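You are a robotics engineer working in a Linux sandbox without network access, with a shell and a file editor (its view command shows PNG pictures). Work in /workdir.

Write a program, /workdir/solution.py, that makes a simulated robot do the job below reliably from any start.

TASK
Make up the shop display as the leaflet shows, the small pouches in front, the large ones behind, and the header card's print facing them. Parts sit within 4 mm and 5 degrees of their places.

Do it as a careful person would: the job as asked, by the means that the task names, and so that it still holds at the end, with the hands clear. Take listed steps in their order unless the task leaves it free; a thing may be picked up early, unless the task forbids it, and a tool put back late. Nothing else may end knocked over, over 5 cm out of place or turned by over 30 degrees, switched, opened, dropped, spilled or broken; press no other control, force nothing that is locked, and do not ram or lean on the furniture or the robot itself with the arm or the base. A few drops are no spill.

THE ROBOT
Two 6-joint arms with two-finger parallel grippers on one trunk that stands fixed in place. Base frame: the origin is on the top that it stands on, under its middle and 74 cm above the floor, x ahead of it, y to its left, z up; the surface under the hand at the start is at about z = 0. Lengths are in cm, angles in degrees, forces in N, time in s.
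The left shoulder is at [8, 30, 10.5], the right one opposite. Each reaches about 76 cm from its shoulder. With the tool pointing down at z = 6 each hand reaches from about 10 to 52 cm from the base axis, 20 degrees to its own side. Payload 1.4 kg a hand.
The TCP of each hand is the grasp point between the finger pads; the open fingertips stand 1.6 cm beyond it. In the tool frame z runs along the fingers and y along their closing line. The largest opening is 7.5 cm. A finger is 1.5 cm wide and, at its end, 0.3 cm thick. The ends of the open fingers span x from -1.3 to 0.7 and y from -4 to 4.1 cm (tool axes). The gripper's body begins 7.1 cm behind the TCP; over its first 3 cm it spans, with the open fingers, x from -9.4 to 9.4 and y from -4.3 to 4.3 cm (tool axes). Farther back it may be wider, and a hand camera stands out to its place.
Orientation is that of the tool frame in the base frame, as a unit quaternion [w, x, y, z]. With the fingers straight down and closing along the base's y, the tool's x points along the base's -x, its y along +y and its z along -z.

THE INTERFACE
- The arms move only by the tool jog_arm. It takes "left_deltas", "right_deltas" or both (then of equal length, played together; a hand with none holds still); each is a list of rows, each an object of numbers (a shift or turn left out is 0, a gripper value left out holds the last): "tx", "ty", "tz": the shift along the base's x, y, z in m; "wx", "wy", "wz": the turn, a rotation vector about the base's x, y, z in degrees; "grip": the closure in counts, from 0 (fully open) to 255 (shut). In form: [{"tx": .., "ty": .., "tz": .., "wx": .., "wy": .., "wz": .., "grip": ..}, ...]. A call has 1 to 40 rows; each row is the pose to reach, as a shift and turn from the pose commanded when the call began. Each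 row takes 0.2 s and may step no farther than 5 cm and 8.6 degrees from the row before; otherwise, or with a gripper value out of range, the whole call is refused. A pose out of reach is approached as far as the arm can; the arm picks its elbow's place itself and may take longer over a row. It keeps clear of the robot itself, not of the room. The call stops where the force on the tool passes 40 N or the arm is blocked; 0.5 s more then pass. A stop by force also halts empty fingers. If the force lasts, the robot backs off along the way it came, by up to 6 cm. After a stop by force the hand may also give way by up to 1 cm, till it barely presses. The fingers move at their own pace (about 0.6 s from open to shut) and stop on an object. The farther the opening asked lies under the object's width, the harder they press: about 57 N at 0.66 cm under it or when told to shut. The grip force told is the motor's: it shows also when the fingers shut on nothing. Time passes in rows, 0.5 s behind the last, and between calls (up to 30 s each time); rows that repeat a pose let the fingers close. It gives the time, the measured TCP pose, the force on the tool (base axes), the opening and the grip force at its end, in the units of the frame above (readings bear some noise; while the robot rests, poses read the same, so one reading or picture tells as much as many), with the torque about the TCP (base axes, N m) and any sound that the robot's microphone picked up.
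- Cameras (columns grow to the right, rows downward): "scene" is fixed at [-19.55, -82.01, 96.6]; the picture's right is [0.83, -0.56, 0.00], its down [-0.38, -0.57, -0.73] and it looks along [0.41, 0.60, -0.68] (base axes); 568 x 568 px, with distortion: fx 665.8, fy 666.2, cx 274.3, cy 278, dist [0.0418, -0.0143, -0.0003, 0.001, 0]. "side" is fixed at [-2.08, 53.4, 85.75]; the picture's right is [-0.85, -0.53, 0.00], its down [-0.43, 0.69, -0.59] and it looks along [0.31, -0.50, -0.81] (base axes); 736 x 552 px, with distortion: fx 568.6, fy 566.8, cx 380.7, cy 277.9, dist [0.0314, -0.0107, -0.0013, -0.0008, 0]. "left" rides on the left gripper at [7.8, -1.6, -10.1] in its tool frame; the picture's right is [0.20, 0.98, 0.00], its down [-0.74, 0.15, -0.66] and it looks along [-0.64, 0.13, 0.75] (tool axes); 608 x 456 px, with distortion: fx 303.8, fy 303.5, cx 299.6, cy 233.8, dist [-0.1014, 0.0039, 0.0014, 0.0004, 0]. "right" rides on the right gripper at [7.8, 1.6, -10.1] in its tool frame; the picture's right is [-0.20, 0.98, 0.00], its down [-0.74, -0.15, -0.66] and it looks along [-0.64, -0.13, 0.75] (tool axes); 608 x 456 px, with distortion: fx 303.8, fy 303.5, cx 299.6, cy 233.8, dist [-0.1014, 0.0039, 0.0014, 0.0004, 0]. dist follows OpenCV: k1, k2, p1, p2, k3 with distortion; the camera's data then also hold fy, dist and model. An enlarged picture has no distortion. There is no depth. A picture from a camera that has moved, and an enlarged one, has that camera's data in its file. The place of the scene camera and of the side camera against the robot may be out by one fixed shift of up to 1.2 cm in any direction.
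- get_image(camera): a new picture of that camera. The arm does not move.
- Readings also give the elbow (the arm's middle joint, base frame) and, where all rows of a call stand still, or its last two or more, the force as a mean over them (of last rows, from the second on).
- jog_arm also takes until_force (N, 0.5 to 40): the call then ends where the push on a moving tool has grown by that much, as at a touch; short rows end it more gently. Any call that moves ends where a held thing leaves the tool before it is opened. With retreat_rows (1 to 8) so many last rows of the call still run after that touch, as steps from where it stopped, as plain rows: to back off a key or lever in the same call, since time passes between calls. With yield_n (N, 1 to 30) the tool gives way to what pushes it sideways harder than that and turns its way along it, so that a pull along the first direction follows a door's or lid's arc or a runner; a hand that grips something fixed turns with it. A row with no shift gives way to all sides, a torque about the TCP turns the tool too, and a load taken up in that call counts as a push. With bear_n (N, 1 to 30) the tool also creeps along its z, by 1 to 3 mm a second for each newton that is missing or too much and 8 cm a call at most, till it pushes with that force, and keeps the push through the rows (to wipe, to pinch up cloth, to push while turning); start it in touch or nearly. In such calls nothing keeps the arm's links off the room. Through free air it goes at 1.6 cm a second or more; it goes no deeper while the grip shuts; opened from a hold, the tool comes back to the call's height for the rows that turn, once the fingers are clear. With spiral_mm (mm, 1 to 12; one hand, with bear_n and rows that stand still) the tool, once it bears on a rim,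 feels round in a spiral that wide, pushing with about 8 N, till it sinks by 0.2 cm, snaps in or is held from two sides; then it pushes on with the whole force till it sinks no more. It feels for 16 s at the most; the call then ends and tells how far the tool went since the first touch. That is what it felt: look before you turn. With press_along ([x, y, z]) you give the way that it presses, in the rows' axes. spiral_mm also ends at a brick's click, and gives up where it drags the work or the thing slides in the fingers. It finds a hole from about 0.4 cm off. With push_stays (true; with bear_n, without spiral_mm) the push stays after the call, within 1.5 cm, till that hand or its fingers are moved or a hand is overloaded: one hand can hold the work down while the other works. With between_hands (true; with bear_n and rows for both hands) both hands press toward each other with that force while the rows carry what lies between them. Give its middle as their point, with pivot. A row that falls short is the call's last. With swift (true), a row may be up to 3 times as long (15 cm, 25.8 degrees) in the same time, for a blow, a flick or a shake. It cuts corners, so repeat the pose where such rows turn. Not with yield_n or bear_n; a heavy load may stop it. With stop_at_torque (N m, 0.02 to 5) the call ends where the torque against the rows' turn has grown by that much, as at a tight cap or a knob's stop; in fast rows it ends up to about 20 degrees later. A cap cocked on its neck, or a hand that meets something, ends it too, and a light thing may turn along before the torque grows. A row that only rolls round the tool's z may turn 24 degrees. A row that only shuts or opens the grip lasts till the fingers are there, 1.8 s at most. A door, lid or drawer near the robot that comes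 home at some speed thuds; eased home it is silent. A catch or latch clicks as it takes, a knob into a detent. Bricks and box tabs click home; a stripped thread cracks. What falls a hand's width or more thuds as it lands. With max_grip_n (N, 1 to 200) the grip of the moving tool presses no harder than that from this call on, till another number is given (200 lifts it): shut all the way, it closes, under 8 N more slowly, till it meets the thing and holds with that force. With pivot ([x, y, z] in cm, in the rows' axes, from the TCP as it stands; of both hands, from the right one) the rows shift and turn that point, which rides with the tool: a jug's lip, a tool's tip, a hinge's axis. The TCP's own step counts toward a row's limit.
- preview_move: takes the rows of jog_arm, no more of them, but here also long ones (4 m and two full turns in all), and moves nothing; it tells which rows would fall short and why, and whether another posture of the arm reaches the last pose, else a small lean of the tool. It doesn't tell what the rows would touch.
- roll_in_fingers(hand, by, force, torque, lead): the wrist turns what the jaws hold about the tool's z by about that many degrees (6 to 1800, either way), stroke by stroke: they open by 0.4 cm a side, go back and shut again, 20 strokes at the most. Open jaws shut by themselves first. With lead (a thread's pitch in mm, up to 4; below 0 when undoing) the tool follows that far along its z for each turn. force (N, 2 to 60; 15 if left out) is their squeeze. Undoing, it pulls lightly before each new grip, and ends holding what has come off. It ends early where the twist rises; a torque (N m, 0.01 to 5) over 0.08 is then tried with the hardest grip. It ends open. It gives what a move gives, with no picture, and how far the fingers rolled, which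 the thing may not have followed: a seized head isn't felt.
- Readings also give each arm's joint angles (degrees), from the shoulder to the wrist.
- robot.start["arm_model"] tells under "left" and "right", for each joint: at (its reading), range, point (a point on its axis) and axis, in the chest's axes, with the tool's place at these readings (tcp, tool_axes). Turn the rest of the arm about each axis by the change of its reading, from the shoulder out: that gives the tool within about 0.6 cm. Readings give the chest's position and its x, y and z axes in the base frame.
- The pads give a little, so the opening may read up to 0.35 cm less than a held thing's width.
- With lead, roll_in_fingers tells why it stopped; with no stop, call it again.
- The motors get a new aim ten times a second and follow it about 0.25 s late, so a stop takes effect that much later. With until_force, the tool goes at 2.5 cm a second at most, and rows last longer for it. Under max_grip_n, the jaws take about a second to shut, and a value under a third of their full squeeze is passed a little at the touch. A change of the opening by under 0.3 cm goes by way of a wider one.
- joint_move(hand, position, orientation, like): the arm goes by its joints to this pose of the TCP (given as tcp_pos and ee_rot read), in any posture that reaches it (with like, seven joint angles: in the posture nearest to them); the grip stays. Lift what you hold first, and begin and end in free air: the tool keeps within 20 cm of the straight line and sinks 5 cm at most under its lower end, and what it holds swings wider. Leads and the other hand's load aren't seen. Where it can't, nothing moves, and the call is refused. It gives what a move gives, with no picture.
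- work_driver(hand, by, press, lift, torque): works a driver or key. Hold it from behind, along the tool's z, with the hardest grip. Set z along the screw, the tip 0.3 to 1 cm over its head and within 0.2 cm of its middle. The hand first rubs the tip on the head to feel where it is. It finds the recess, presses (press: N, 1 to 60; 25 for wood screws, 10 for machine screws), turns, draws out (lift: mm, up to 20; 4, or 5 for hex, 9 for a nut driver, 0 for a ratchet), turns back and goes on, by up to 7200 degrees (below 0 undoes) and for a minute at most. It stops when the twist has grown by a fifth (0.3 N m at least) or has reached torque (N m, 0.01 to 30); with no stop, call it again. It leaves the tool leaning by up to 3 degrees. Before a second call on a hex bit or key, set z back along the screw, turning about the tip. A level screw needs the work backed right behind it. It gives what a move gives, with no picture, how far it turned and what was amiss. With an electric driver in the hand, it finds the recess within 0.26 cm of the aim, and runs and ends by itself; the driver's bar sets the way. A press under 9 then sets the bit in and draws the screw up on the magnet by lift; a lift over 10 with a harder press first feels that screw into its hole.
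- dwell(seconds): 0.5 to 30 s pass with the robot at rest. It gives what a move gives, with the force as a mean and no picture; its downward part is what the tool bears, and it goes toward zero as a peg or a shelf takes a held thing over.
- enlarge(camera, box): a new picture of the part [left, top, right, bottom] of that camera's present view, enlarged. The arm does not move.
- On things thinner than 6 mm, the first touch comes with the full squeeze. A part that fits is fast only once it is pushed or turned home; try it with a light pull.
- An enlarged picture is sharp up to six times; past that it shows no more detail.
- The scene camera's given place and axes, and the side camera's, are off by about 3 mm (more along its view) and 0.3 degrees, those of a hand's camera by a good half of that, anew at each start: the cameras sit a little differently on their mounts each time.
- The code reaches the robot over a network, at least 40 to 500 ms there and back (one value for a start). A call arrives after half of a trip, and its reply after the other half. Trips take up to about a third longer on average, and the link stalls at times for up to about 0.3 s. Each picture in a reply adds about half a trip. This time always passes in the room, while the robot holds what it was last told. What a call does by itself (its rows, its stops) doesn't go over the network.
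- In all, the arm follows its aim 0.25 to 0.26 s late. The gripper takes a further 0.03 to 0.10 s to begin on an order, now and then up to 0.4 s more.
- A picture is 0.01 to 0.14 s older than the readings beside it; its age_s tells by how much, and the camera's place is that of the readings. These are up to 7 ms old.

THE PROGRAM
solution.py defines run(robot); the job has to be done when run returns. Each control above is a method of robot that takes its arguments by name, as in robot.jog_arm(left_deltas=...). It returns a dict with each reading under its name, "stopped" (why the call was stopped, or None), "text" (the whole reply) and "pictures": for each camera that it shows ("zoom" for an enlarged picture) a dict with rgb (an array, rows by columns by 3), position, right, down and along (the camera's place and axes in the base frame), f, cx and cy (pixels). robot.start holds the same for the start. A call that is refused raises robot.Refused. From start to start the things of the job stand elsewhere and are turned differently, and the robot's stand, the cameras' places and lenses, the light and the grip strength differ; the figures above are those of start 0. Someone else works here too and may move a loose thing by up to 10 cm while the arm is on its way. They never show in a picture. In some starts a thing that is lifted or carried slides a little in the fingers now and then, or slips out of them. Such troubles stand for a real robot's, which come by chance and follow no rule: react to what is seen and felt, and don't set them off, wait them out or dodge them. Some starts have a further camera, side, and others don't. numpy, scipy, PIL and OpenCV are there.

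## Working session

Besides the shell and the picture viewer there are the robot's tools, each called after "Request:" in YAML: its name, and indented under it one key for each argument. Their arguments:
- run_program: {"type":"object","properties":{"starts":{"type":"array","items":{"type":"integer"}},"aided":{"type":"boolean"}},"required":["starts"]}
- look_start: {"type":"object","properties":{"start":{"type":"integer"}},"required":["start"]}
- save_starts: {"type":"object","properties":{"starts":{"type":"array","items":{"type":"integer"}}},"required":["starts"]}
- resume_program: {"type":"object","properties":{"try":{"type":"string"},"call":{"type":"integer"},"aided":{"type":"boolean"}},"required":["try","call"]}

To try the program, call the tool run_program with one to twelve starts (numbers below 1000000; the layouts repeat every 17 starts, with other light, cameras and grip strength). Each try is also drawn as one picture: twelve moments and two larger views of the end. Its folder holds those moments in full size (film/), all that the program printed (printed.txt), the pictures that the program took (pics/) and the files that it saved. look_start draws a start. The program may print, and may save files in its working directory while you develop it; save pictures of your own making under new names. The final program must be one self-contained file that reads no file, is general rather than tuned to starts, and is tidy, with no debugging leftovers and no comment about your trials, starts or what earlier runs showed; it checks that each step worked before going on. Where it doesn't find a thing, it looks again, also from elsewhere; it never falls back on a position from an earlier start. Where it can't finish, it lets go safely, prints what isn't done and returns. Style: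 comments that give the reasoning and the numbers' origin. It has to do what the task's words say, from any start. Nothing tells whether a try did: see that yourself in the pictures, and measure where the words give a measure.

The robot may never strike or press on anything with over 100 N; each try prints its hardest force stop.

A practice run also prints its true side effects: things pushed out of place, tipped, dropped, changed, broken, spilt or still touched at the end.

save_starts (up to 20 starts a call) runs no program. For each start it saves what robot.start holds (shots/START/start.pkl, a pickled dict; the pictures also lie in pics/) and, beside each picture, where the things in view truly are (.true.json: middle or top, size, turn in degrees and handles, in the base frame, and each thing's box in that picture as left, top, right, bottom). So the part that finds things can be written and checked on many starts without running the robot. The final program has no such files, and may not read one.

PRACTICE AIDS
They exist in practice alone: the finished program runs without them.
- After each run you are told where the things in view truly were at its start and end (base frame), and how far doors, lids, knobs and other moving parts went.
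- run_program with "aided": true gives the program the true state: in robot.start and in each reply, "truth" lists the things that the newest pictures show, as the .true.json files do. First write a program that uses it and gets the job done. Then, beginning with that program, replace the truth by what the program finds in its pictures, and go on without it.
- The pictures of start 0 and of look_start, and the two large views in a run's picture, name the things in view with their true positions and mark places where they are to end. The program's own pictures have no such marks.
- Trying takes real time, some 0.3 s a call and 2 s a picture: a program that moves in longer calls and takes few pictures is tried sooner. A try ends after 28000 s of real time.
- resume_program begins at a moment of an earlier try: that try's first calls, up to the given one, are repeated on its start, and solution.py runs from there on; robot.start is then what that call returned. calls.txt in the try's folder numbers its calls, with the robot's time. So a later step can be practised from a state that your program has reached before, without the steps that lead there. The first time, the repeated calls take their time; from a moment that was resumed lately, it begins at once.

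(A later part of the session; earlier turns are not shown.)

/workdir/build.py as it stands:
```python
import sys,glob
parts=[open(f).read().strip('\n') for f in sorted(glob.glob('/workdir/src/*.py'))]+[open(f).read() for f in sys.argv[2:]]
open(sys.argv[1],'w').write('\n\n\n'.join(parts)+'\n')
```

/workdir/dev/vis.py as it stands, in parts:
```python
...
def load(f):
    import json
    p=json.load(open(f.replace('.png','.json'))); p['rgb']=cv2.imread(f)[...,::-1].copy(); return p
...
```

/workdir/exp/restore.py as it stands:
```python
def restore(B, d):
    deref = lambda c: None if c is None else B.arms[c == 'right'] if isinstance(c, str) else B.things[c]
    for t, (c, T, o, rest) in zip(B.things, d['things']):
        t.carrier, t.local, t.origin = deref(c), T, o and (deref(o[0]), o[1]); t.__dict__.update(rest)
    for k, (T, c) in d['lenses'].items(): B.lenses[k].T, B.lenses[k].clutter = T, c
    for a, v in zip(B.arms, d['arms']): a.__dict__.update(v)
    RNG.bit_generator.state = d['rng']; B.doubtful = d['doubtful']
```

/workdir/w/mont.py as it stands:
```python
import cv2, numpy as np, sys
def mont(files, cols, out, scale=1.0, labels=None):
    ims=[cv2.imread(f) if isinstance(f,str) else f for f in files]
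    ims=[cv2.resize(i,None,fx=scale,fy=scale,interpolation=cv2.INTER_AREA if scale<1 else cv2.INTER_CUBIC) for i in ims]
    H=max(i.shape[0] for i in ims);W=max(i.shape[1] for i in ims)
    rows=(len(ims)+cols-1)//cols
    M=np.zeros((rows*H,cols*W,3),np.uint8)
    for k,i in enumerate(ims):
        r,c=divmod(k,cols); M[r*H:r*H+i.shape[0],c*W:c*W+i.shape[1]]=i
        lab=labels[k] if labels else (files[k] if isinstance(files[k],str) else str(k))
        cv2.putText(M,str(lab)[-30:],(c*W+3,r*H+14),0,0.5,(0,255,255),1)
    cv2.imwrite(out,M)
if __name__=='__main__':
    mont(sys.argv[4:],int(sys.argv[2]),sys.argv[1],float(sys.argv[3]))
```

```bash
cd /workdir && cat src/j_handle.py
```

```text
# ------------------------------------------------------------------- picking and placing

TIPS = np.array([(0, 0, 1.6), (0, 0, -1.6)])
# How far off a hand may find the tray or the rack from where the fixed cameras put it.
SINCE_SURVEY = spread((1.0, 1.0, 0.4), (0.6, 0.6, 2.5))


def in_fingers(thing, opening):
    """The opening reads 4.2 on a pouch, 0.2 on a card and 0 on nothing."""
    return 3.6 < opening < 4.9 if thing.round else 0.08 < opening < 0.55


def foot(thing):
    """The points that go in first: a pouch's middle, a card's two corners."""
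    return np.outer([0] if thing.round else [-1, 1], (thing.solid.high[0], 0, 0))


class Handler(Chooser):
    """Takes a thing and sets it down, measuring each step in close-up pictures."""

    # Measuring

    def sight(self, arm, thing):
        """Find a thing exactly, as this arm reckons, before it is gripped."""
        view, carrier = self.look(arm), thing.carrier
        if isinstance(carrier, Thing) and not self.follow_up([view], carrier, SINCE_SURVEY):
            raise Surprise(f"the {carrier.name} isn't where it was")
        T, others = thing.pose, self.but([thing])
        if carrier is None:
            fallen, colour = slant(T) > 20 * DEG, thing.solid.materials[0]
            T = T if fallen else flatten(T)
            # At full stretch the arm's model can be out by a centimetre.
            for leeway in ((0.9, 0.9, 0.35), (1.3, 1.3, 0.9)):
                prior = spread(leeway, 0) + spread(0, np.multiply((1, 1, 0), 10 if fallen else 0.8), T)
                fits = {height: Fit([view], [(make_pouch(height, colour), T)], others, apply(T, 4 * UP), prior)
                        for height in POUCH_HEIGHTS}
                fit = fits[thing.solid.high[2]]
                if fit.share > 0.7:
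                    break
            if not fit.good or fit.share < max(other.share for other in fits.values()) - 0.08:
                raise Surprise(f"the {thing.name} isn't where it was")
        else:
            leeway = (0.5, 1.0) if thing.held else (0.2, 0.5) if thing.round else ((0.3, 0.05, 0.05), (1.0, 0.1, 0.2))
            fit = Fit([view], [(thing.solid, T)], others, T[:3, 3], spread(*leeway, T))
        if fit.good:
            thing.put(fit.M @ T, carrier)
        elif thing.round:
            self.confirm(thing, [view])
        elif thing.dropped and not thing.held:
            raise Surprise(f"the {thing.name} can't be found")

    def views_of_tray(self, arm, thing):
        """Pictures whose cameras are all placed by the tray, as this arm reckons it. The hand's
        own camera sees a card edge on, so for a card the other cameras look too."""
        view = self.look(arm)
        views = [view] if self.follow_up([view], self.tray, spread((0.6, 0.6, 0.3), (0.5, 0.5, 1.2))) else []
        if not thing.round or not views:
            more = [self.look(self.other(arm))] + self.fixed_views(np.vstack([self.tray.points(), thing.points()]))
            views += [view for view in more if self.register_near(view).firm]
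        if not views:
            raise Surprise("the tray isn't where it was")
        return views

    def measure(self, thing, views):
        """Find how the thing lies in the fingers. The pads fix its middle plane, but for the error
        of the camera's mount; within that plane it may be as before, have slid, or even have swung round."""
        arm, level = thing.carrier, thing.local.copy()
        if not in_fingers(thing, arm.opening):
            raise Surprise(f"the {thing.name} has slipped out")
        level[1, :3] = unit(level[1, :3] * (1, 1, 0) if thing.round else level[1, :3] * (0, 1, 0))
        u, _, vt = np.linalg.svd(level[:3, :3] * [[1], [100], [1]])
        T, tool = arm.pose @ pose(u @ vt, level[:3, 3] * (1, 0, 1)), arm.pose

        def fitted(cm, degrees, swing=0):
            start = tool @ turn(1, swing * DEG) @ inv(tool) @ T
            fit = Fit(views, [(thing.solid, start)], self.but([thing]), tool[:3, 3], spread((cm, 0.08, cm), (0.4, degrees, 0.4), tool))
            return fit.share * fit.good - 0.05 * cm - 0.1 * bool(swing), fit.M @ start

        results = [fitted(0.2, 0.8), fitted(0.9, 6)]
        if max(result[0] for result in results) < 0.55:
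            results += [fitted(0.9, 6, swing) for swing in range(-75, 76, 15) if swing]
        merit, T = max(results, key=lambda result: result[0])
        if merit > 0.45:
            thing.put(T, arm)
        return merit > 0.45

    def confirm(self, thing, views):
        if not self.inspect(thing, views):
            if thing.round:
                thing.lose()
            raise Surprise(f"the {thing.name} isn't where it was set down")

    # Gripping

    def way_back(self, arm, thing, tool):
        """Poses a centimetre apart from the tool pose to the backed one, as far as they are in reach."""
        poses = between(tool, backing(arm, thing, tool))
        return [tool, *itertools.takewhile(lambda T: arm.room(arm.angles(T)) > -0.5 * DEG, poses)]

    def close_on(self, arm, thing, tool):
        """From the backed pose to the tool pose, and shut; or else back again."""
        way = self.way_back(arm, thing, tool)
        planner = Planner(arm, self.spheres(arm), self.obstacles(arm, [thing], postures=[]))
        if not planner.clearance(arm.angles(np.array(way))).min() > -0.3:
            raise Trouble(f"something is in the way to the {thing.name}")
        try:
            for goals, pace, tolerance in (([way[-1], way[:4][-1]], 1.5, 0.2), ([tool], 1.0, 0.15)):
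                arm.line(*goals, pace=pace)
                arm.settle(TIPS, tolerance, 2)
                arm.settle(TIPS, 0.4, 2)
                if arm.miss(TIPS) > 0.5:
                    raise Surprise(f"the hand has met something at the {thing.name}")
            arm.grip(0)
            if not in_fingers(thing, arm.opening):
                raise Surprise(f"the fingers missed the {thing.name}")
        except Trouble:
            self.back_off(arm, thing, way[-1])
            raise

    def back_off(self, arm, thing, backed, taking=True):
        """Fingers that have shut on nothing stay shut, as they might push something over in opening."""
        arm.relax()
        if arm.opening > 0.08:
            arm.grip(gape(thing, taking))
        arm.line(backed, pace=1.5)

    def let_go(self, thing, carrier):
        arm = thing.carrier
        thing.put(thing.pose, carrier)
        self.back_off(arm, thing, self.way_back(arm, thing, arm.pose)[-1], False)

    def lift(self, arm):
        """Straight up, as far as the arm can, till fingers and load are higher than any pouch."""
        centres, radii = self.body(arm)
        height = TALLEST["pouch"] + 1 - (centres[:, 2] - radii)[self.spheres(arm)[:, 0] == 6].min()
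        if height > 0.5:
            column = arm.column(forward(arm.base, arm.aim), height)
            with suppress(NoWay):
                self.give_way(self.other(arm), column[::-3], 0.3)
            arm.follow(column, 1.5)

    def give_way(self, arm, postures, margin):
        """Park the arm if it is in the way of the other in these postures."""
        planner = self.planner(arm, postures=postures)
        if planner.clearance(arm.q) < min(margin, self.planner(arm, postures=[]).clearance(arm.q)):
            self.park(arm, WORK_AREA, postures=postures)

    # Moving things

    def make_room(self, thing, plan):
        """The other hand keeps out of the way; when a card is to go in, it watches from the side."""
        arm, watcher = plan.arm, self.other(plan.arm)
        poses = [] if thing.held else [self.source(thing, plan)]
        poses += [] if plan.after is None else [self.target(thing, plan), self.target(thing, plan, DEPTH + 0.6)]
        tools, T = np.array(poses) @ plan.grip, poses[-1]
        postures = np.array([*arm.angles(backing(arm, thing, tools[:2])), *arm.angles(tools)])
        postures = np.vstack([q for tool in tools[:2] for q in arm.column(tool, 12)[:0:-6]] + [postures])
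        postures = postures[np.isfinite(postures).all(1)]

        def broadside(_, view):
            return (0.2 + abs(unit(view.eye - T[:3, 3]) @ T[:3, 1])) / norm(view.eye - T[:3, 3])

        if not thing.round and plan.after is not None:
            points = np.vstack([thing.points(T)[::3], apply(self.tray.pose, RIM)])
            with suppress(NoWay):
                return self.travel(watcher, self.viewpoints(watcher, points, self.group(self.tray), (26, 48), broadside, postures), 2.5)
        self.give_way(watcher, np.vstack([np.linspace(postures[0], postures[-1], 4), postures]), 1.5)

    def look_over_rack(self):
        """The hand is to come within millimetres of the header, so its lean has to be known beforehand."""
        def edge_on(_, view):
            return 1.5 - abs(unit(view.eye - points.mean(0)) @ self.rack.pose[:3, 1])

        arm = min(self.arms, key=lambda arm: norm((arm.base - self.rack.pose)[:3, 3]))
        points = np.vstack([self.rack.points(), self.header.points()])
        self.travel(arm, self.viewpoints(arm, points, self.group(self.rack), (24, 36), edge_on), 2.5, TALLEST["pouch"])
        if not self.follow_up([self.look(arm)], self.rack, SINCE_SURVEY):
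            raise Surprise("the rack isn't where it was")

    def tip_back(self, divider):
        """The gripper's body, 8.6 cm wide, gets down to the divider only while the header leans away
        from it. Coming from the side, just over the dividers, it tips the header over in its slot."""
        def tool(gap):
            over = shift(z=3.5) @ self.source(divider, plan) @ plan.grip
            flank = apply(inv(self.rack.pose @ leaning) @ over, [(0, -4.3, -9), (0, 4.3, -9)])[:, 1].max()
            return shift(*-self.rack.pose[:3, 1] * (flank + CARD / 2 + gap)) @ over

        seen, leaning = self.header.local, RACKED[-1][1]
        self.header.local = leaning
        plan = self.plan(divider)
        arm, self.header.local = plan.arm, seen
        self.make_room(divider, plan)
        arm.grip(gape(divider, True))
        self.travel(arm, [arm.angles(tool(4.5))], floor=TALLEST["pouch"])
        self.sight(arm, divider)
        arm.line(tool(0.0), pace=0.5)
        arm.settle(TIPS, 0.15, 2)
        arm.line(tool(4.5))
        self.header.local = leaning

    def fetch(self, thing, plan):
        arm = plan.arm
        arm.grip(gape(thing, True))
        self.travel(arm, [arm.angles(backing(arm, thing, self.source(thing, plan) @ plan.grip))], floor=TALLEST["pouch"])
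        self.glance()
        self.sight(arm, thing)
        tool, lifted = (self.source(thing, plan, height) @ plan.grip for height in (0, depth_at(thing, True) + 1))
        self.close_on(arm, thing, tool)
        thing.origin, thing.carrier, thing.local = (thing.carrier, thing.local), arm, inv(plan.grip)
        arm.line(lifted, pace=0.8)
        self.lift(arm)

    def pass_on(self, card):
        giver, taker = card.carrier, self.other(card.carrier)
        gives, takes, grip = self.meeting(card)
        self.park(taker, WORK_AREA, postures=np.linspace(giver.q, gives, 4))
        self.travel(giver, [gives], floor=TALLEST["pouch"])
        taker.grip(gape(card, True))
        self.travel(taker, [takes[1]], floor=TALLEST["pouch"])
        self.sight(taker, card)
        self.close_on(taker, card, card.pose @ grip)
        card.carrier, card.local = taker, inv(grip)
        self.back_off(giver, card, giver.pose @ shift(z=-8))

    def bring(self, thing, plan):
        """Carry it to 3 cm over the tray's rim; that leaves room in case it has slid down. A card's
        far end can sink by more, so a card is looked at from higher up first."""
        def column():
            return plan.arm.column(self.target(thing, plan, DEPTH + 1.0) @ inv(thing.local), 6.0, thing.local[:3, 3])

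        arm = plan.arm
        self.travel(arm, column()[::-2], floor=TALLEST["pouch"])
        if not thing.round:
            before = thing.pose
            self.locate_held(thing, plan)
            if norm(thing.points() - thing.points(before)).max() > 2:
                raise Trouble(f"the {thing.name} has turned in the fingers")
        arm.follow([arm.aim] * 2 + [q for q in column()[::-1] if forward(arm.base, q)[2, 3] < arm.pose[2, 3]][:-2], 1.5)

    def lower(self, thing, T, tolerance, tries=3, pace=0.6):
        """Move the held thing to T. Friction leaves it up to 2 mm high, or 4 mm for a moment when a
        joint breaks loose; if it stays that high, it has met something."""
        arm, points = thing.carrier, apply(thing.local, foot(thing))
        arm.line(T @ inv(thing.local), pace=pace)
        for limits in ((tolerance, tries), (0.15, 1), (0.15, 1)):
            arm.settle(points, *limits)
            if (apply(thing.pose, foot(thing)) - apply(T, foot(thing)))[:, 2].max() < 0.38:
                return
        raise Trouble(f"the {thing.name} doesn't go in")

    def touch_down(self, thing, T, press):
        """The last millimetres down to T, aiming a little below it; gives the height that is left."""
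        arm = thing.carrier
        for attempt in range(3):
            height = (apply(thing.pose, foot(thing)) - apply(T, foot(thing)))[:, 2].max()
            if attempt and height < 0.12:
                break
            arm.line(shift(z=-np.clip(height + press, 0.2, 0.8 if attempt == 0 else 0.35)) @ forward(arm.base, arm.aim), pace=0.4)
        return (apply(thing.pose, foot(thing)) - apply(T, foot(thing)))[:, 2].max()

    def locate_held(self, thing, plan):
        views = self.views_of_tray(plan.arm, thing) if plan.place is None else [self.look(plan.arm)]
        return self.measure(thing, views)

    def stand(self, pouch, plan):
        if not self.locate_held(pouch, plan):
            raise Trouble(f"the {pouch.name} isn't seen in the fingers")
        self.lower(pouch, self.target(pouch, plan, DEPTH + 0.5), 0.25, pace=1.0)
        self.lower(pouch, self.target(pouch, plan, DEPTH - 0.8), 0.3, 2)
        self.lower(pouch, self.target(pouch, plan, 0.7), 0.3, 2, 1.0)
        # Every move takes up the gears' play anew, by a millimetre, and on the floor the pouch could no
        # longer be shifted. So it is looked at again after each, and left to slide down the last 1.5 mm.
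        for attempt in range(5):
            self.locate_held(pouch, plan)
            miss = (pouch.pose - self.target(pouch, plan))[:3, 3]
            if attempt == 4 or norm(miss[:2]) < 0.11 and miss[2] < 0.35:
                break
            self.lower(pouch, self.target(pouch, plan, 0.15), 0.07, 4)
        plan.arm.grip(gape(pouch, False))
        self.let_go(pouch, self.tray if plan.place is None else None)

    def insert(self, card, plan):
        """A card is only 2 mm shorter than its place. So one end goes in first, a little inside
        its wall, and slides up to that; the other end is then sure to clear its own."""
        arm, half = plan.arm, card.solid.high[0]
        play, extra = 0.2 if card.solid is HEADER else 0.1, 0.08 * (card.failures % 3)

        def at(end, height, inside, rise):
            slope = shift(end * (half + play - inside)) @ turn(1, end * rise / (2 * half)) @ shift(-end * half)
            return self.target(card, plan, height) @ slope

        end = max((-1, 1), key=lambda end: arm.room(arm.angles(at(end, DEPTH + 0.6, 0.28, 1.0) @ inv(card.local))))
        seen = self.locate_held(card, plan)
        self.lower(card, at(end, DEPTH + 0.6, 0.28 + extra, 1.0), 0.12, 4)
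        if not (self.locate_held(card, plan) or seen):
            raise Trouble(f"the {card.name} isn't seen in the fingers")
        self.lower(card, at(end, DEPTH + 0.25, 0.28 + extra, 1.0), 0.12, 4)
        self.lower(card, at(end, DEPTH - 0.6, 0.28 + extra, 1.0), 0.12, 2)
        self.lower(card, at(end, DEPTH - 0.6, -0.12 - extra, 1.0), 0.12, 3)
        self.lower(card, at(end, DEPTH - 1.2, -0.12 - extra, 0.0), 0.12, 2)
        # A short divider has to find the slots of the long ones when it is 1.85 cm above its place.
        for height in (2.5, 0.8) if card.solid is SHORT else (0.8,):
            self.lower(card, at(end, height, play, 0.0), 0.15, 2)
            self.locate_held(card, plan)
            self.lower(card, at(end, height - 0.4, play, 0.0), 0.1, 2)
        arm.line(at(end, 0.0, play, 0.0) @ inv(card.local), pace=0.4)
        if self.touch_down(card, self.target(card, plan), 0.3) > 0.5:
            raise Trouble(f"the {card.name} doesn't go home")
        self.let_go(card, self.tray)
        card.local = card.goal @ turn(2, plan.after[0])

    def put_back(self, thing):
        def target(height):
            return shift(z=height) @ (local if carrier is None else carrier.pose @ local) @ ways

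        arm, (carrier, local) = thing.carrier, thing.origin
        ways = turn(2, np.arange(0, 360, 15 if thing.round else 180) * DEG)
        ways = ways[arm.room(arm.angles(target(0) @ inv(thing.local))).argmax()]
        self.travel(arm, arm.column(target(DEPTH + 1) @ inv(thing.local), 6.0)[::-2], floor=TALLEST["pouch"])
        view = self.look(arm)
        if carrier:
            self.follow_up([view], carrier, SINCE_SURVEY)
        self.measure(thing, [view])
        for height in (DEPTH + 1, RACK_DEPTH + 0.7, 0.4):
            self.lower(thing, target(height), 0.12)
        self.touch_down(thing, target(0), 0.2)
        self.let_go(thing, carrier)

    def put_down(self, thing):
        """Let it go as low as it gets from here."""
        arm = thing.carrier
        q = arm.angles(shifts(np.outer(np.arange(0, 60, 0.3), -UP)) @ arm.pose)
        clear = (arm.room(q) > -DEG) & (Planner(arm, self.spheres(arm), self.obstacles(arm)).clearance(q) > 0)
        arm.follow([arm.q, *q[clear[1:].argmin()::-5][::-1]], 1.5)
        self.let_go(thing, None)

    def carry_out(self, thing, plan):
        if not thing.held or plan.after is not None:
            self.make_room(thing, plan)
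        if not thing.held:
            self.fetch(thing, plan)
        if plan.after is None:
            return self.pass_on(thing)
        self.bring(thing, plan)
        (self.stand if thing.round else self.insert)(thing, plan)

    def move(self, thing):
        """One stage of its way to its goal."""
        if thing in self.cards[-2:] and thing.carrier is self.rack is self.header.carrier:
            self.look_over_rack()
            if thing is not self.header and self.header.local[2, 1] > -1.7 * DEG:
                return self.tip_back(thing)
        plan = self.plan(thing)
        try:
            self.carry_out(thing, plan)
        except Trouble:
            if thing.known:
                where = self.target if thing.held and plan.after is not None else self.source
                thing.setbacks.append((plan.arm.hand, where(thing, plan) @ plan.grip))
            raise
        if thing.placed:
            thing.settings += 1
            self.confirm(thing, self.views_of_tray(plan.arm, thing))
```

```bash
cd /workdir && cat exp/dbg.py exp/hooks.py dev/dry2.py dev/s1.py dev/score.py w/L.sh
```

```text
# ---- practice tail: logging, checkpoints
import json, os, pickle, sys, time, traceback, zlib, glob
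np.set_printoptions(precision=2, suppress=True, linewidth=200)
OPT = eval(open('/workdir/exp/opt.txt').read())
LOG = open('log.txt', 'w', buffering=1)
class Spy:
    def __init__(s, robot):
        s.r, s.n, s.t, s.start, s.Refused, s.truth, s.pics = robot, 0, 0, robot.start, robot.Refused, {}, 0
        s.t0 = time.time(); s.tag(robot.start)
    def tag(s, r):
        os.makedirs('my', exist_ok=True)
        for k, p in r.get('pictures', {}).items():
            p['file'] = os.path.abspath(f'my/{s.n:04d}_{k}.png'); cv2.imwrite(p['file'], p['rgb'][..., ::-1], [cv2.IMWRITE_PNG_COMPRESSION, 1])
            json.dump({a: np.asarray(b).tolist() for a, b in p.items() if a != 'rgb'}, open(p['file'][:-4] + '.json', 'w'))
        tr = r.get('truth')
        if tr:
            TRUTH.write(pickle.dumps((s.n, tr))); TRUTH.flush()
            if len(tr) == len(s.truth) and BENCH:
                tcps = [a.pose[:3, 3] for a in BENCH[0].arms if len(BENCH[0].group(a))]
                for a, b in zip(s.truth, tr):
                    d = norm(np.subtract(a['centre'], b['centre']))
                    if (d > 0.35 or abs(a['tilt'] - b['tilt']) > 4) and not (tcps and a['name'].split()[:2] == [t for t in BENCH[0].things if isinstance(t.carrier, Arm)][0].name.split()[:2]):
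                        log('** TRUTH', b['name'], a['centre'], '->', b['centre'], 'yaw', a['yaw'], b['yaw'], 'tilt', a['tilt'], b['tilt'])
            s.truth = tr
    def __getattr__(s, name):
        def f(**k):
            t = time.time()
            try: r = getattr(s.r, name)(**k)
            except s.Refused as e:
                log('REFUSED', name, e); raise
            s.n += 1; s.tag(r); s.t = r.get('t', s.t); s.pics += name in ('get_image', 'enlarge')
            h = 'left' if 'left_deltas' in k or k.get('hand') == 'left' else 'right'
            if name in ('jog_arm', 'joint_move'):
                rows = k.get(h + '_deltas', [])
                txt = [l for l in r['text'].split('\n') if not l.startswith(('left_', 'right_', 'chest', 't:'))]
                CALLS.write(f"{s.n} t={s.t:.1f} {name} {h} rows={len(rows)} {rows[-1].get('grip', '') if rows else ''} tcp={r[h + '_tcp_pos']} F={r[h + '_wrist_force']} M={r[h + '_moment']} op={r[h + '_opening']} gf={r[h + '_gripper_force']} stop={r['stopped']} real={time.time() - t:.1f} {txt}\n")
                if r['stopped']: log('STOPPED', r['stopped'])
            else: CALLS.write(f"{s.n} {name} {k} real={time.time() - t:.1f}\n")
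            return r
        return f
CALLS = open('spy.txt', 'w', buffering=1); TRUTH = open('truth.pkl', 'wb'); FITS = open('fits.pkl', 'wb'); NF = [0]
def log(*a): print(f'[{SPY.n} t={SPY.t:.0f} r={time.time() - SPY.t0:.0f}]', *a, file=LOG)
def sid(s):
    for n in ('TRAY', 'RACK', 'LEAFLET', 'LONG', 'SHORT', 'HEADER'):
        if globals()[n] is s: return n
    return (float(s.high[2]), int(s.materials[0]))
_vi = View.__init__
def _view(s, picture, T=None): _vi(s, picture, T); s.file = picture.get('file')
View.__init__ = _view
_fi = Fit.__init__
def _fit(s, views, targets, others, centre, covariance, search=True):
    t = time.time(); _fi(s, views, targets, others, centre, covariance, search)
    f = sys._getframe(1); who = []
    while f and len(who) < 3:
        if f.f_code.co_name[0] not in '<_': who.append(f.f_code.co_name)
        f = f.f_back
    FITS.write(pickle.dumps(dict(n=SPY.n, who=who, views=[(v.file, v.T, zlib.compress(v.covered.tobytes())) for v in views], targets=[(sid(a), T) for a, T in targets],
        others=[(sid(a), T) for a, T in others], centre=centre, cov=covariance, M=s.M, share=s.share, count=s.count, search=search))); FITS.flush()
    x = getattr(s, 'x', np.zeros(6)); sd = np.sqrt(np.diag(s.covariance)); k = np.repeat((1, 1 / DEG), 3)
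    if 'best_fitting' not in who: log(f'   fit#{NF[0]}', '<'.join(who), sid(targets[0][0]), f'views={len(views)} share={s.share:.2f} worst={s.worst:.2f} n={s.count} x={x * k} sd={sd * k} {time.time() - t:.1f}s')
    NF[0] += 1
Fit.__init__ = _fit
def brief(a):
    if isinstance(a, Thing): return a.name
    if isinstance(a, Arm): return a.hand
    if isinstance(a, Plan): return f'Plan({a.cost:.1f} {a.arm.hand} grip={a.grip[:3, 3]} {np.arctan2(a.grip[0, 2], -a.grip[2, 2]) / DEG:.0f} {"+" if a.grip[1, 1] > 0 else "-"} {a.before / DEG} {None if a.after is None else a.after / DEG} {None if a.place is None else a.place[:2, 3]})'
    if isinstance(a, (int, float, str, bool, np.floating, np.bool_)): return f'{a:.2f}' if isinstance(a, float) else str(a)
    return ''
def traced(cls, name):
    f = getattr(cls, name)
    def g(s, *a, **k):
        log('>', name, *[brief(x) for x in a])
        try: return f(s, *a, **k)
        except Exception as e:
            if not hasattr(e, 'told'): e.told = 1; log('!!', name, repr(e), '' if isinstance(e, Trouble) else traceback.format_exc())
            raise
    setattr(cls, name, g)
def snapshot(B):
    ref = lambda c: None if c is None else c.hand if isinstance(c, Arm) else B.things.index(c)
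    return dict(n=SPY.n, start=START, things=[(ref(t.carrier), t.local, t.origin and (ref(t.origin[0]), t.origin[1]), {k: v for k, v in t.__dict__.items() if k not in ('carrier', 'local', 'solid', 'goal', 'name', 'origin')}) for t in B.things],
                lenses={k: (v.T, v.clutter) for k, v in B.lenses.items()}, doubtful=B.doubtful,
                arms=[{k: v for k, v in a.__dict__.items() if k not in ('robot', 'lens')} | dict(reply={k: v for k, v in a.reply.items() if k != 'pictures'}) for a in B.arms], rng=RNG.bit_generator.state)
BENCH = []; _bi = Bench.__init__
def _bench(s, robot): _bi(s, robot); BENCH.append(s)
Bench.__init__ = _bench
def checkpoint(B):
    os.makedirs('ck', exist_ok=True); pickle.dump(snapshot(B), open(f'ck/{SPY.n}.pkl', 'wb')); log('CHECKPOINT', SPY.n)
exec(open('/workdir/exp/restore.py').read())
exec(open('/workdir/exp/hooks.py').read())
_run = run
def run(robot):
    global SPY, START
    SPY = Spy(robot); START = os.path.abspath('start.pkl')
    if OPT.get('resume'):
        d = pickle.load(open(OPT['resume'], 'rb')); START = d['start']; SPY.start = pickle.load(open(START, 'rb')); SPY.n = d['n']
        _work = Worker.work; Worker.work = lambda s: (restore(s, d), _work(s))
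    else: pickle.dump(dict(robot.start), open(START, 'wb'))
    try: _run(SPY)
    except BaseException as e:
        log(traceback.format_exc()); print('EXC', repr(e)[:300]); checkpoint(BENCH[0])
    checkpoint(BENCH[0]); log('OFFSETS', [f'{offset(t):.2f}' for t in BENCH[0].order])
    log('END'); print(f'calls {SPY.n} pics {SPY.pics} t={SPY.t:.0f} real={time.time() - SPY.t0:.0f}')
for _n in 'look_over_rack tip_back locate_fallen give_way get_ready survey overview locate_leaflet locate_tray locate_rack locate_pouches complete calibrate make_room fetch pass_on bring stand insert let_go check get_clear let_go_safely glance plan move'.split():
    if hasattr(Worker, _n): traced(Worker, _n)
_move = Worker.move
def move(s, thing, *a):
    checkpoint(s); log('=== MOVE', thing.name)
    if OPT.get('stop') == thing.name: raise SystemExit
    r = _move(s, thing, *a)
    if thing.placed: log('   OFFSET', thing.name, f'{offset(thing):.2f}', thing.local[:3, 3] - thing.goal[:3, 3])
    return r
Worker.move = move
_news = Worker.news
def news(s, views):
    r = _news(s, views); log('   news', r); return r
Worker.news = news
_settle = Arm.settle
def settle(s, points, *a):
    n = SPY.n; _settle(s, points, *a)
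    log('   settle', SPY.n - n, (apply(s.pose, points) - apply(forward(s.base, s.aim), points)).ravel(), 'F', s.reply[s.hand + '_wrist_force'])
Arm.settle = settle
_measure = Worker.measure
def measure(s, thing, views):
    before = thing.local.copy(); r = _measure(s, thing, views); d = difference(before, thing.local); d[:3] = apply(thing.local @ inv(before), (0, 0, 0))
    log('   MEASURED', thing.name, r, d * np.repeat((1, 1 / DEG), 3)); return r
Worker.measure = measure
# per-start practice options: OPT[start] = {'scene': 1, 'drop': (thing name, stage, share of the way)}
PER = OPT.get(int(os.getcwd().rsplit('start', 1)[-1]) if '_start' in os.getcwd() else -1, {})
_tag = Spy.tag
def tag(s, r):
    _tag(s, r)
    if PER.get('scene') and 'side' in r.get('pictures', {}): r['pictures'].pop('side')
Spy.tag = tag
_follow = Arm.follow
def follow(s, corners, pace=3.6):
    drop = PER.get('drop')
    if drop and BENCH and [t for t in BENCH[0].group(s) if t.name == drop[0][0]]:
        f, names = sys._getframe(1), []
        while f: names.append(f.f_code.co_name); f = f.f_back
        if drop[0][1] in names:
            _, _, share = drop.pop(0); c = np.array(corners)
            u = share * (len(c) - 1); i = min(int(u), len(c) - 2)
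            _follow(s, [*c[:i + 1], c[i] + (u - i) * (c[i + 1] - c[i])], pace)
            log('PRACTICE DROP at', s.pose[:3, 3]); s.grip(min(s.opening + 1.5, 7.5)); s.grip(0); s.resume()
            raise Surprise('practice drop')
    return _follow(s, corners, pace)
Arm.follow = follow
# logic test: kinematic fake robot, perfect vision.  python dev/dry2.py starts...
exec(open('/workdir/dev/g1.py').read().split("if __name__")[0])
import traceback
VERB=os.environ.get('V')
class Robot:
    class Refused(Exception): pass
    def __init__(s,n):
        s.start=pickle.load(open(f'/workdir/shots/{n}/start.pkl','rb')); s.T={h:rT(s.start,h) for h in ARM_BASE}; s.op={h:7.5 for h in ARM_BASE}
        s.mount={h:inv(s.T[h])@picture_pose(s.start['pictures'][h]) for h in ARM_BASE}; s.calls=s.rows=s.pics=0; s.width=0
    def reply(s):
        r=dict(stopped=None,text='')
        for h,T in s.T.items(): r[h+'_tcp_pos']=T[:3,3]; r[h+'_ee_rot']=np.roll(Rotation.from_matrix(T[:3,:3]).as_quat(),1); r[h+'_opening']=s.op[h]; r[h+'_joint angles']=[0]*7
        return r
    def jog_arm(s,**k):
        s.calls+=1; h='left' if 'left_deltas' in k else 'right'; rows=k[h+'_deltas']; T0=s.T[h]; prev=T0; s.rows+=len(rows); assert 1<=len(rows)<=40
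        for r in rows:
            d=np.array([r[a] for a in ('tx','ty','tz','wx','wy','wz')])*np.repeat((100,DEG),3); T=twist(d,T0[:3,3])@T0; e=difference(prev,T)
            assert norm(e[:3])<=5 and norm(e[3:])<=8.6*DEG,e
            q=inverse(ARM_BASE[h],T); assert ((q>LIMITS[:,0]-1e-6)&(q<LIMITS[:,1]+1e-6)).all(),q
            prev=T
            if 'grip' in r: s.op[h]=7.5*(1-r['grip']/255) if r['grip']<255 else s.width
        s.T[h]=prev; return s.reply()
    def get_image(s,camera):
        s.pics+=1; p=dict(s.start['pictures'][camera])
        if camera in s.T: T=s.T[camera]@s.mount[camera]; p.update(position=T[:3,3],right=T[:3,0],down=T[:3,1],along=T[:3,2])
        return dict(pictures={camera:p})
    def enlarge(s,camera,box): return dict(pictures={'zoom':s.get_image(camera)['pictures'][camera]})
def fit_init(s,views,targets,others,centre,covariance,search=True):
    s.M=np.eye(4); s.share=s.worst=.9; s.x=np.zeros(6); s.count=s.expected=500; s.covariance=covariance; s.information=np.linalg.inv(spread(.03,.1))
def dry(n):
    H=setup(n); R=Robot(n); W=Worker(R); out=[]
    real=Fit.__init__; Fit.__init__=fit_init
    W.leaflet.local=H.leaflet.local
    def loc(v): 
        if W.tray.local is None:
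            for a,b in zip(W.things,H.things): a.local=b.local
            if os.environ.get('LEAN'): W.header.local=upright(W.header.local)@turn(0,float(os.environ['LEAN'])*DEG)
    W.locate_leaflet=W.locate_rack=W.locate_pouches=lambda v:0; W.locate_tray=loc; W.news=lambda v:0
    def close_on(arm,thing,tool): R.width=4.2 if thing.round else .2; Handler.close_on(W,arm,thing,tool)
    W.close_on=close_on
    def plan(th):
        p=Chooser.plan(W,th); tilt=np.arctan2(abs(p.grip[0,2]),-p.grip[2,2])/DEG
        out.append(f'{p.arm.hand[0].upper()}{tilt:.0f}:{p.cost:.1f}'+('>' if p.place is not None else '~' if p.after is None else '')+(f'({p.grip[0,3]:.0f},{p.grip[2,3]:.0f})' if th.solid is HEADER else ''))
        if VERB: print(th.name,out[-1],flush=True)
        return p
    def follow_up(v,th,c): return True
    W.follow_up=follow_up
    def tip(d): out.append("TIP"); Handler.tip_back(W,d)
    W.tip_back=tip
    if os.environ.get('SHORT'): W.order=W.order[:1]+W.order[:1]; W.check=lambda:0
    W.plan=plan; t=time.time(); globals()['W']=W
    try: W.work()
    except Exception: traceback.print_exc()
    Fit.__init__=real
    print(n,' '.join(out),f'calls {R.calls} rows {R.rows} pics {R.pics} {time.time()-t:.0f}s',[t.name for t in W.order if offset(t)>.4],flush=True)
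if __name__=='__main__':
    for n in map(int,sys.argv[1:]): dry(n)
# survey on start pictures. python dev/s1.py [scene] starts
exec(open('/workdir/dev/lib.py').read())
class Fake:
    def __init__(s,n,drop):
        s.start=pickle.load(open(f'/workdir/shots/{n}/start.pkl','rb'))
        if drop: s.start['pictures'].pop('side')
    def get_image(s,camera): return dict(pictures={camera:s.start['pictures'][camera]})
    def enlarge(s,camera,box):
        p=s.start['pictures'][camera]; v=View(p); l,t,r,b=box; k=min(600/max(r-l,b-t),2)
        K=np.array([[v.focal[0],0,v.centre[0]],[0,v.focal[1],v.centre[1]],[0,0,1]]); f=v.focal[0]*k; cx,cy=(v.centre[0]-l)*k,(v.centre[1]-t)*k
        m=cv2.initUndistortRectifyMap(K,v.dist,None,np.array([[f,0,cx],[0,f,cy],[0,0,1]]),(int((r-l)*k),int((b-t)*k)),cv2.CV_32FC1)
        z={a:p[a] for a in ('position','right','down','along')}; z.update(f=f,cx=cx,cy=cy,rgb=cv2.remap(p['rgb'],*m,cv2.INTER_CUBIC,borderMode=cv2.BORDER_REPLICATE))
        return dict(pictures={'zoom':z})
def err(A,B): d=inv(B)@A; return f'{norm(d[:2,3]):.1f}/{heading(d)/DEG:.0f}'
def test(n,drop):
    t0=time.time(); H=Worker(Fake(n,drop)); tr=json.load(open(f'shots/{n}/pics/000_scene.true.json'))['things']
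    if len(tr)<16: tr=json.load(open(f'shots/{n}/pics/000_side.true.json'))['things']
    H.overview=lambda **k:[]; views=H.fixed_views(); globals().update(H=H,views=views)
    H.locate_leaflet(views)
    try: H.locate_tray(views)
    except Trouble as e: print(n,e,flush=True); return
    H.locate_rack(views); H.locate_pouches(views)
    if len(tr)<16: print(n,'truth short',H.rack.known); return
    tray,rack,pouches=true_things(tr); M=tray@inv(H.tray.pose); M=M if abs(heading(M))<1 else tray@turn(2,np.pi)@inv(H.tray.pose)
    e=[norm((M@p.pose-T)[:2,3]) if p.known else -1 for p,(_,T) in zip(H.pouches,pouches)]
    print(n,'tray',err(H.tray.pose,tray),'rack',err(M@H.rack.pose,rack)+f' lean {np.arcsin(H.header.local[2,1])/DEG:.0f}' if H.rack.known else 'none','pouches',' '.join('-' if x<0 else f'{x:.1f}' for x in e),'unknown',sum(not p.known for p in H.pouches),f'{time.time()-t0:.0f}s',flush=True)
if __name__=='__main__':
    for n in sys.argv[1:]:
        if n!='scene': test(int(n),'scene' in sys.argv)
# placement errors from the logged truth (aided runs)
exec(open('/workdir/dev/show.py').read().split("if __name__")[0])
def score(r):
    S=stream(rundir(r)+'/truth.pkl'); last={}
    n,tr=S[-1]; print(n,len(tr),tr[0] if len(sys.argv)>2 else '')
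    tray=[t for t in tr if t['name']=='display tray'][0]; T=tpose(tray); out=[]
    for t in tr:
        p=apply(inv(T),t['centre']); w=t['name'].split()
        if abs(p[0])>14 or abs(p[1])>11 or t is tray: continue
        if w[-1]=='pouch': g=(COLUMN_X[list(COLOURS.values()).index(w[1])],ROW_Y[['small','medium','large'].index(w[0])],.6+t['size'][2]/2)
        elif w[0]=='short': g=(min(CROSS_X,key=lambda x:abs(x-p[0])),ROW_Y[1],2.5)
        elif w[0]=='long': g=(0,min(GUIDE_Y,key=lambda x:abs(x-p[1])),2.5)
        else: g=(0,SLOT_Y,8.85)
        d=(p-g)*10; out.append(f"{w[0][:2]}{w[1][0]}({d[0]:.0f},{d[1]:.0f},{d[2]:.0f}{'' if not t['tilt'] else ' t%d'%t['tilt']})")
    print(r,' '.join(out))
for r in sys.argv[1:]: score(r)
L () 
{ 
    awk -v a=$2 -v b=$3 '{n=substr($1,2)+0} n>=a&&n<=b' runs/$1/log.txt | sed -E 's/ t=[0-9]+ r=[0-9]+//; s/ +/ /g; s/<[a-z_]*<g//; s/ sd=.*//' | cut -c1-190
}
T () 
{ 
    python dev/tr.py $@ | sed -E 's/ t=[0-9.]+ +/ /; s/ op=.* gf=[0-9.]+ +/ /' | grep -v -E 'get_image|enlarge' | cut -c1-150
}
```

```bash
cd /workdir && sed -i 's/In plain view it gains 100 to 450; other patterns gain up to 90, but their edges don.t fit\./In plain view it gains 100 to 450. Where it is hidden, other patterns gain under 50./' src/h_survey.py && python build.py solution.py && python -c "import solution" && (timeout 500 python dev/dry2.py 15 > w/dry_a.txt 2>&1 & timeout 500 python dev/s1.py 151 2>/dev/null; timeout 400 python dev/s1.py 400 401 402 403; timeout 300 python dev/s1.py scene 404 405; wait; cat w/dry_a.txt)
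```

```text
400 tray 0.8/-0 rack 0.3/1 lean -3 pouches 0.1 0.4 0.1 0.3 0.1 0.1 0.1 0.3 0.1 unknown 0 46s
401 tray 0.4/-0 rack 0.5/0 lean -3 pouches 0.8 0.4 0.2 0.6 0.4 0.9 0.4 0.7 0.6 unknown 0 33s
402 tray 0.5/0 rack 0.2/-0 lean -3 pouches - 12.1 - 11.2 16.1 20.7 20.8 9.1 15.8 unknown 3 36s
403 tray 0.9/-0 rack 0.2/0 lean -3 pouches 0.4 0.2 0.2 0.4 0.5 0.4 0.3 0.5 0.0 unknown 0 31s
404 tray 0.6/0 rack 0.4/0 lean -4 pouches 0.6 0.5 0.2 0.2 - 0.3 - 0.1 0.4 unknown 3 18s
405 tray 2.6/-0 rack 3.8/-180 lean -4 pouches 0.3 0.2 0.4 0.3 0.4 0.2 19.0 0.2 0.1 unknown 1 17s
15 L0:2.2 L8:0.4 L0:0.0 L0:0.0 L0:0.0 L0:2.1 L0:3.0 L0:2.0 L0:2.0 L32:1.9 L0:0.1 L40:2.7 L8:0.2 L24:1.2 L8:0.1 L48:3.9 L40:2.8 L0:1.8(0,11) calls 397 rows 2422 pics 272 125s []
```

```bash
cd /workdir && python w/mont.py w/o.png 2 1 shots/402/pics/000_scene.png shots/402/pics/000_side.png shots/405/pics/000_scene.png shots/405/pics/000_side.png && python - <<'E'
import json
for c in ('scene','side'):
    t=json.load(open(f'/workdir/shots/402/pics/000_{c}.true.json'))['things']
    print([(x['name'],x['centre']) for x in t])
E
```

```text
[('display tray', [30.9, 1.3, 2.2]), ('short divider', [19.6, 31.4, 2.7]), ('short divider', [23.0, 32.4, 2.7]), ('short divider', [26.5, 33.4, 2.7]), ('long divider', [30.0, 34.4, 2.7]), ('long divider', [33.4, 35.4, 2.7]), ('header card', [37.2, 36.4, 9.1]), ('small orange pouch', [32.2, -27.9, 3.6]), ('small red pouch', [24.9, -18.0, 3.6]), ('small green pouch', [24.3, -28.7, 3.6]), ('medium blue pouch', [32.4, -36.0, 4.5]), ('medium orange pouch', [31.9, -19.5, 4.5]), ('medium red pouch', [38.9, -38.5, 4.5]), ('medium green pouch', [40.3, -17.3, 4.5]), ('large blue pouch', [39.4, -26.1, 5.4]), ('large orange pouch', [54.7, -28.6, 5.4])]
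[('display tray', [30.9, 1.3, 2.2]), ('short divider', [19.6, 31.4, 2.7]), ('short divider', [23.0, 32.4, 2.7]), ('short divider', [26.5, 33.4, 2.7]), ('long divider', [30.0, 34.4, 2.7]), ('long divider', [33.4, 35.4, 2.7]), ('header card', [37.2, 36.4, 9.1]), ('small orange pouch', [32.2, -27.9, 3.6]), ('small red pouch', [24.9, -18.0, 3.6]), ('small green pouch', [24.3, -28.7, 3.6]), ('medium blue pouch', [32.4, -36.0, 4.5]), ('medium orange pouch', [31.9, -19.5, 4.5]), ('medium red pouch', [38.9, -38.5, 4.5]), ('medium green pouch', [40.3, -17.3, 4.5]), ('large blue pouch', [39.4, -26.1, 5.4]), ('large orange pouch', [54.7, -28.6, 5.4])]
```

View /workdir/w/o.png

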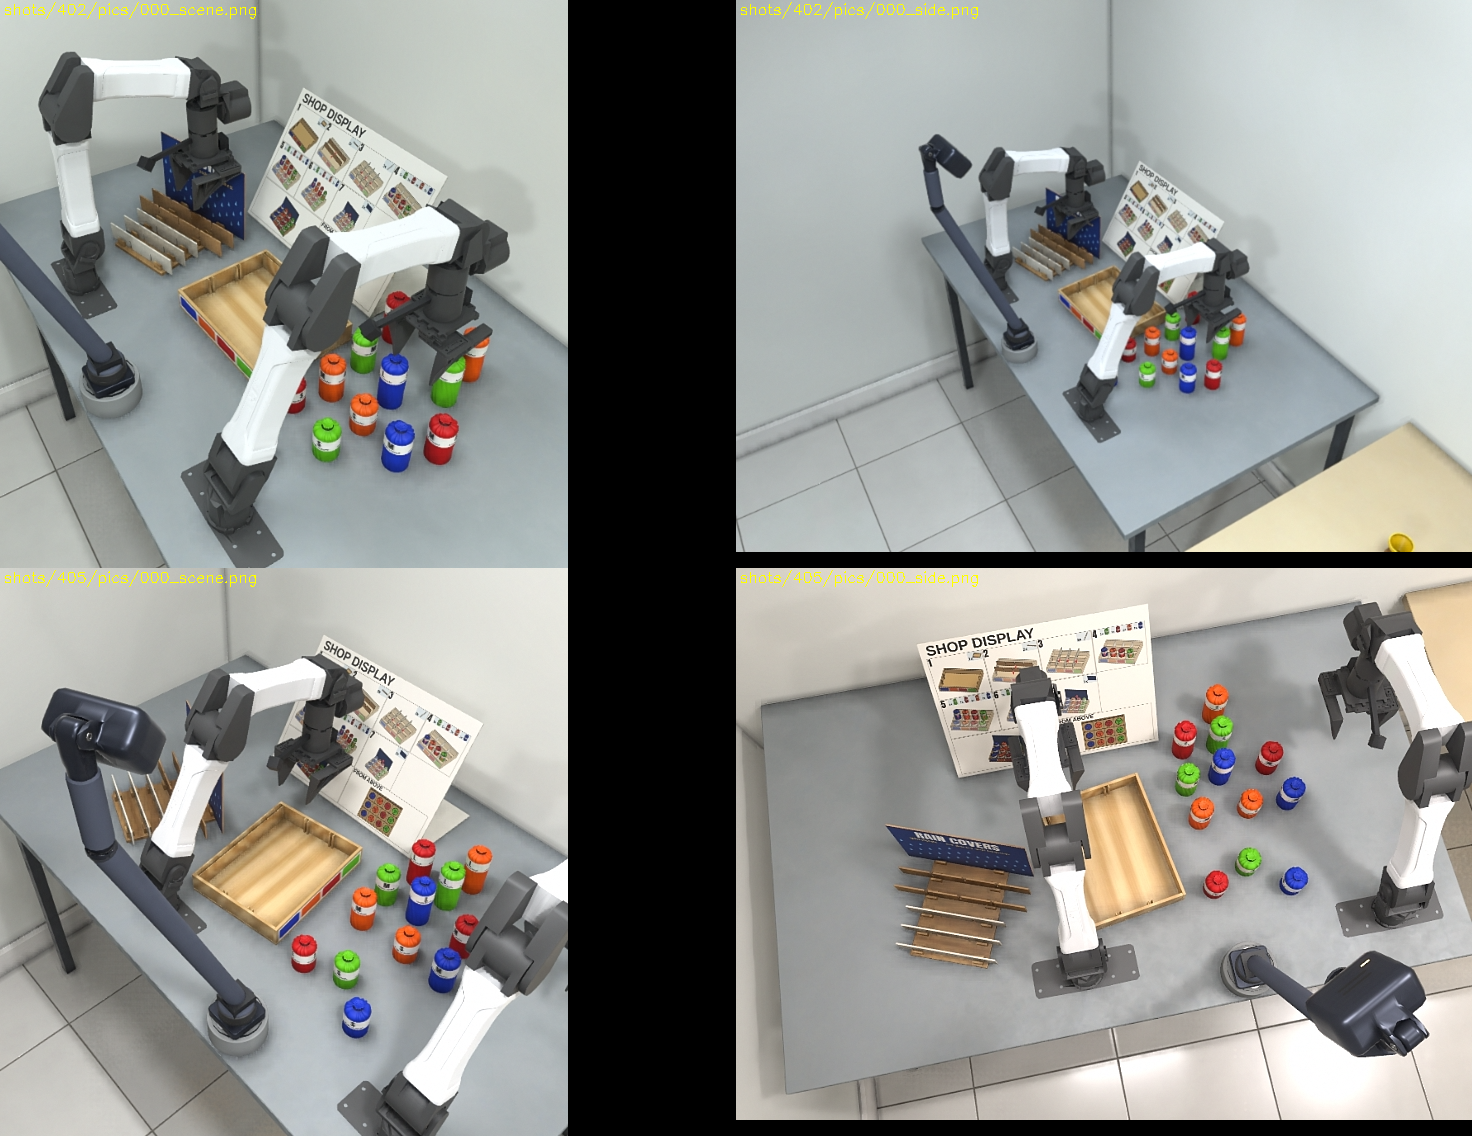

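```bash
cd /workdir && cp -r src w/src_bak10 && echo "{453:{'scene':1},465:{'scene':1},470:{'scene':1},163:{'scene':1}}" > exp/opt.txt && python build.py solution.py exp/dbg.py && df -h /workdir | tail -1
```

```text
/dev/vda        252G   15G   68G  18% /
```

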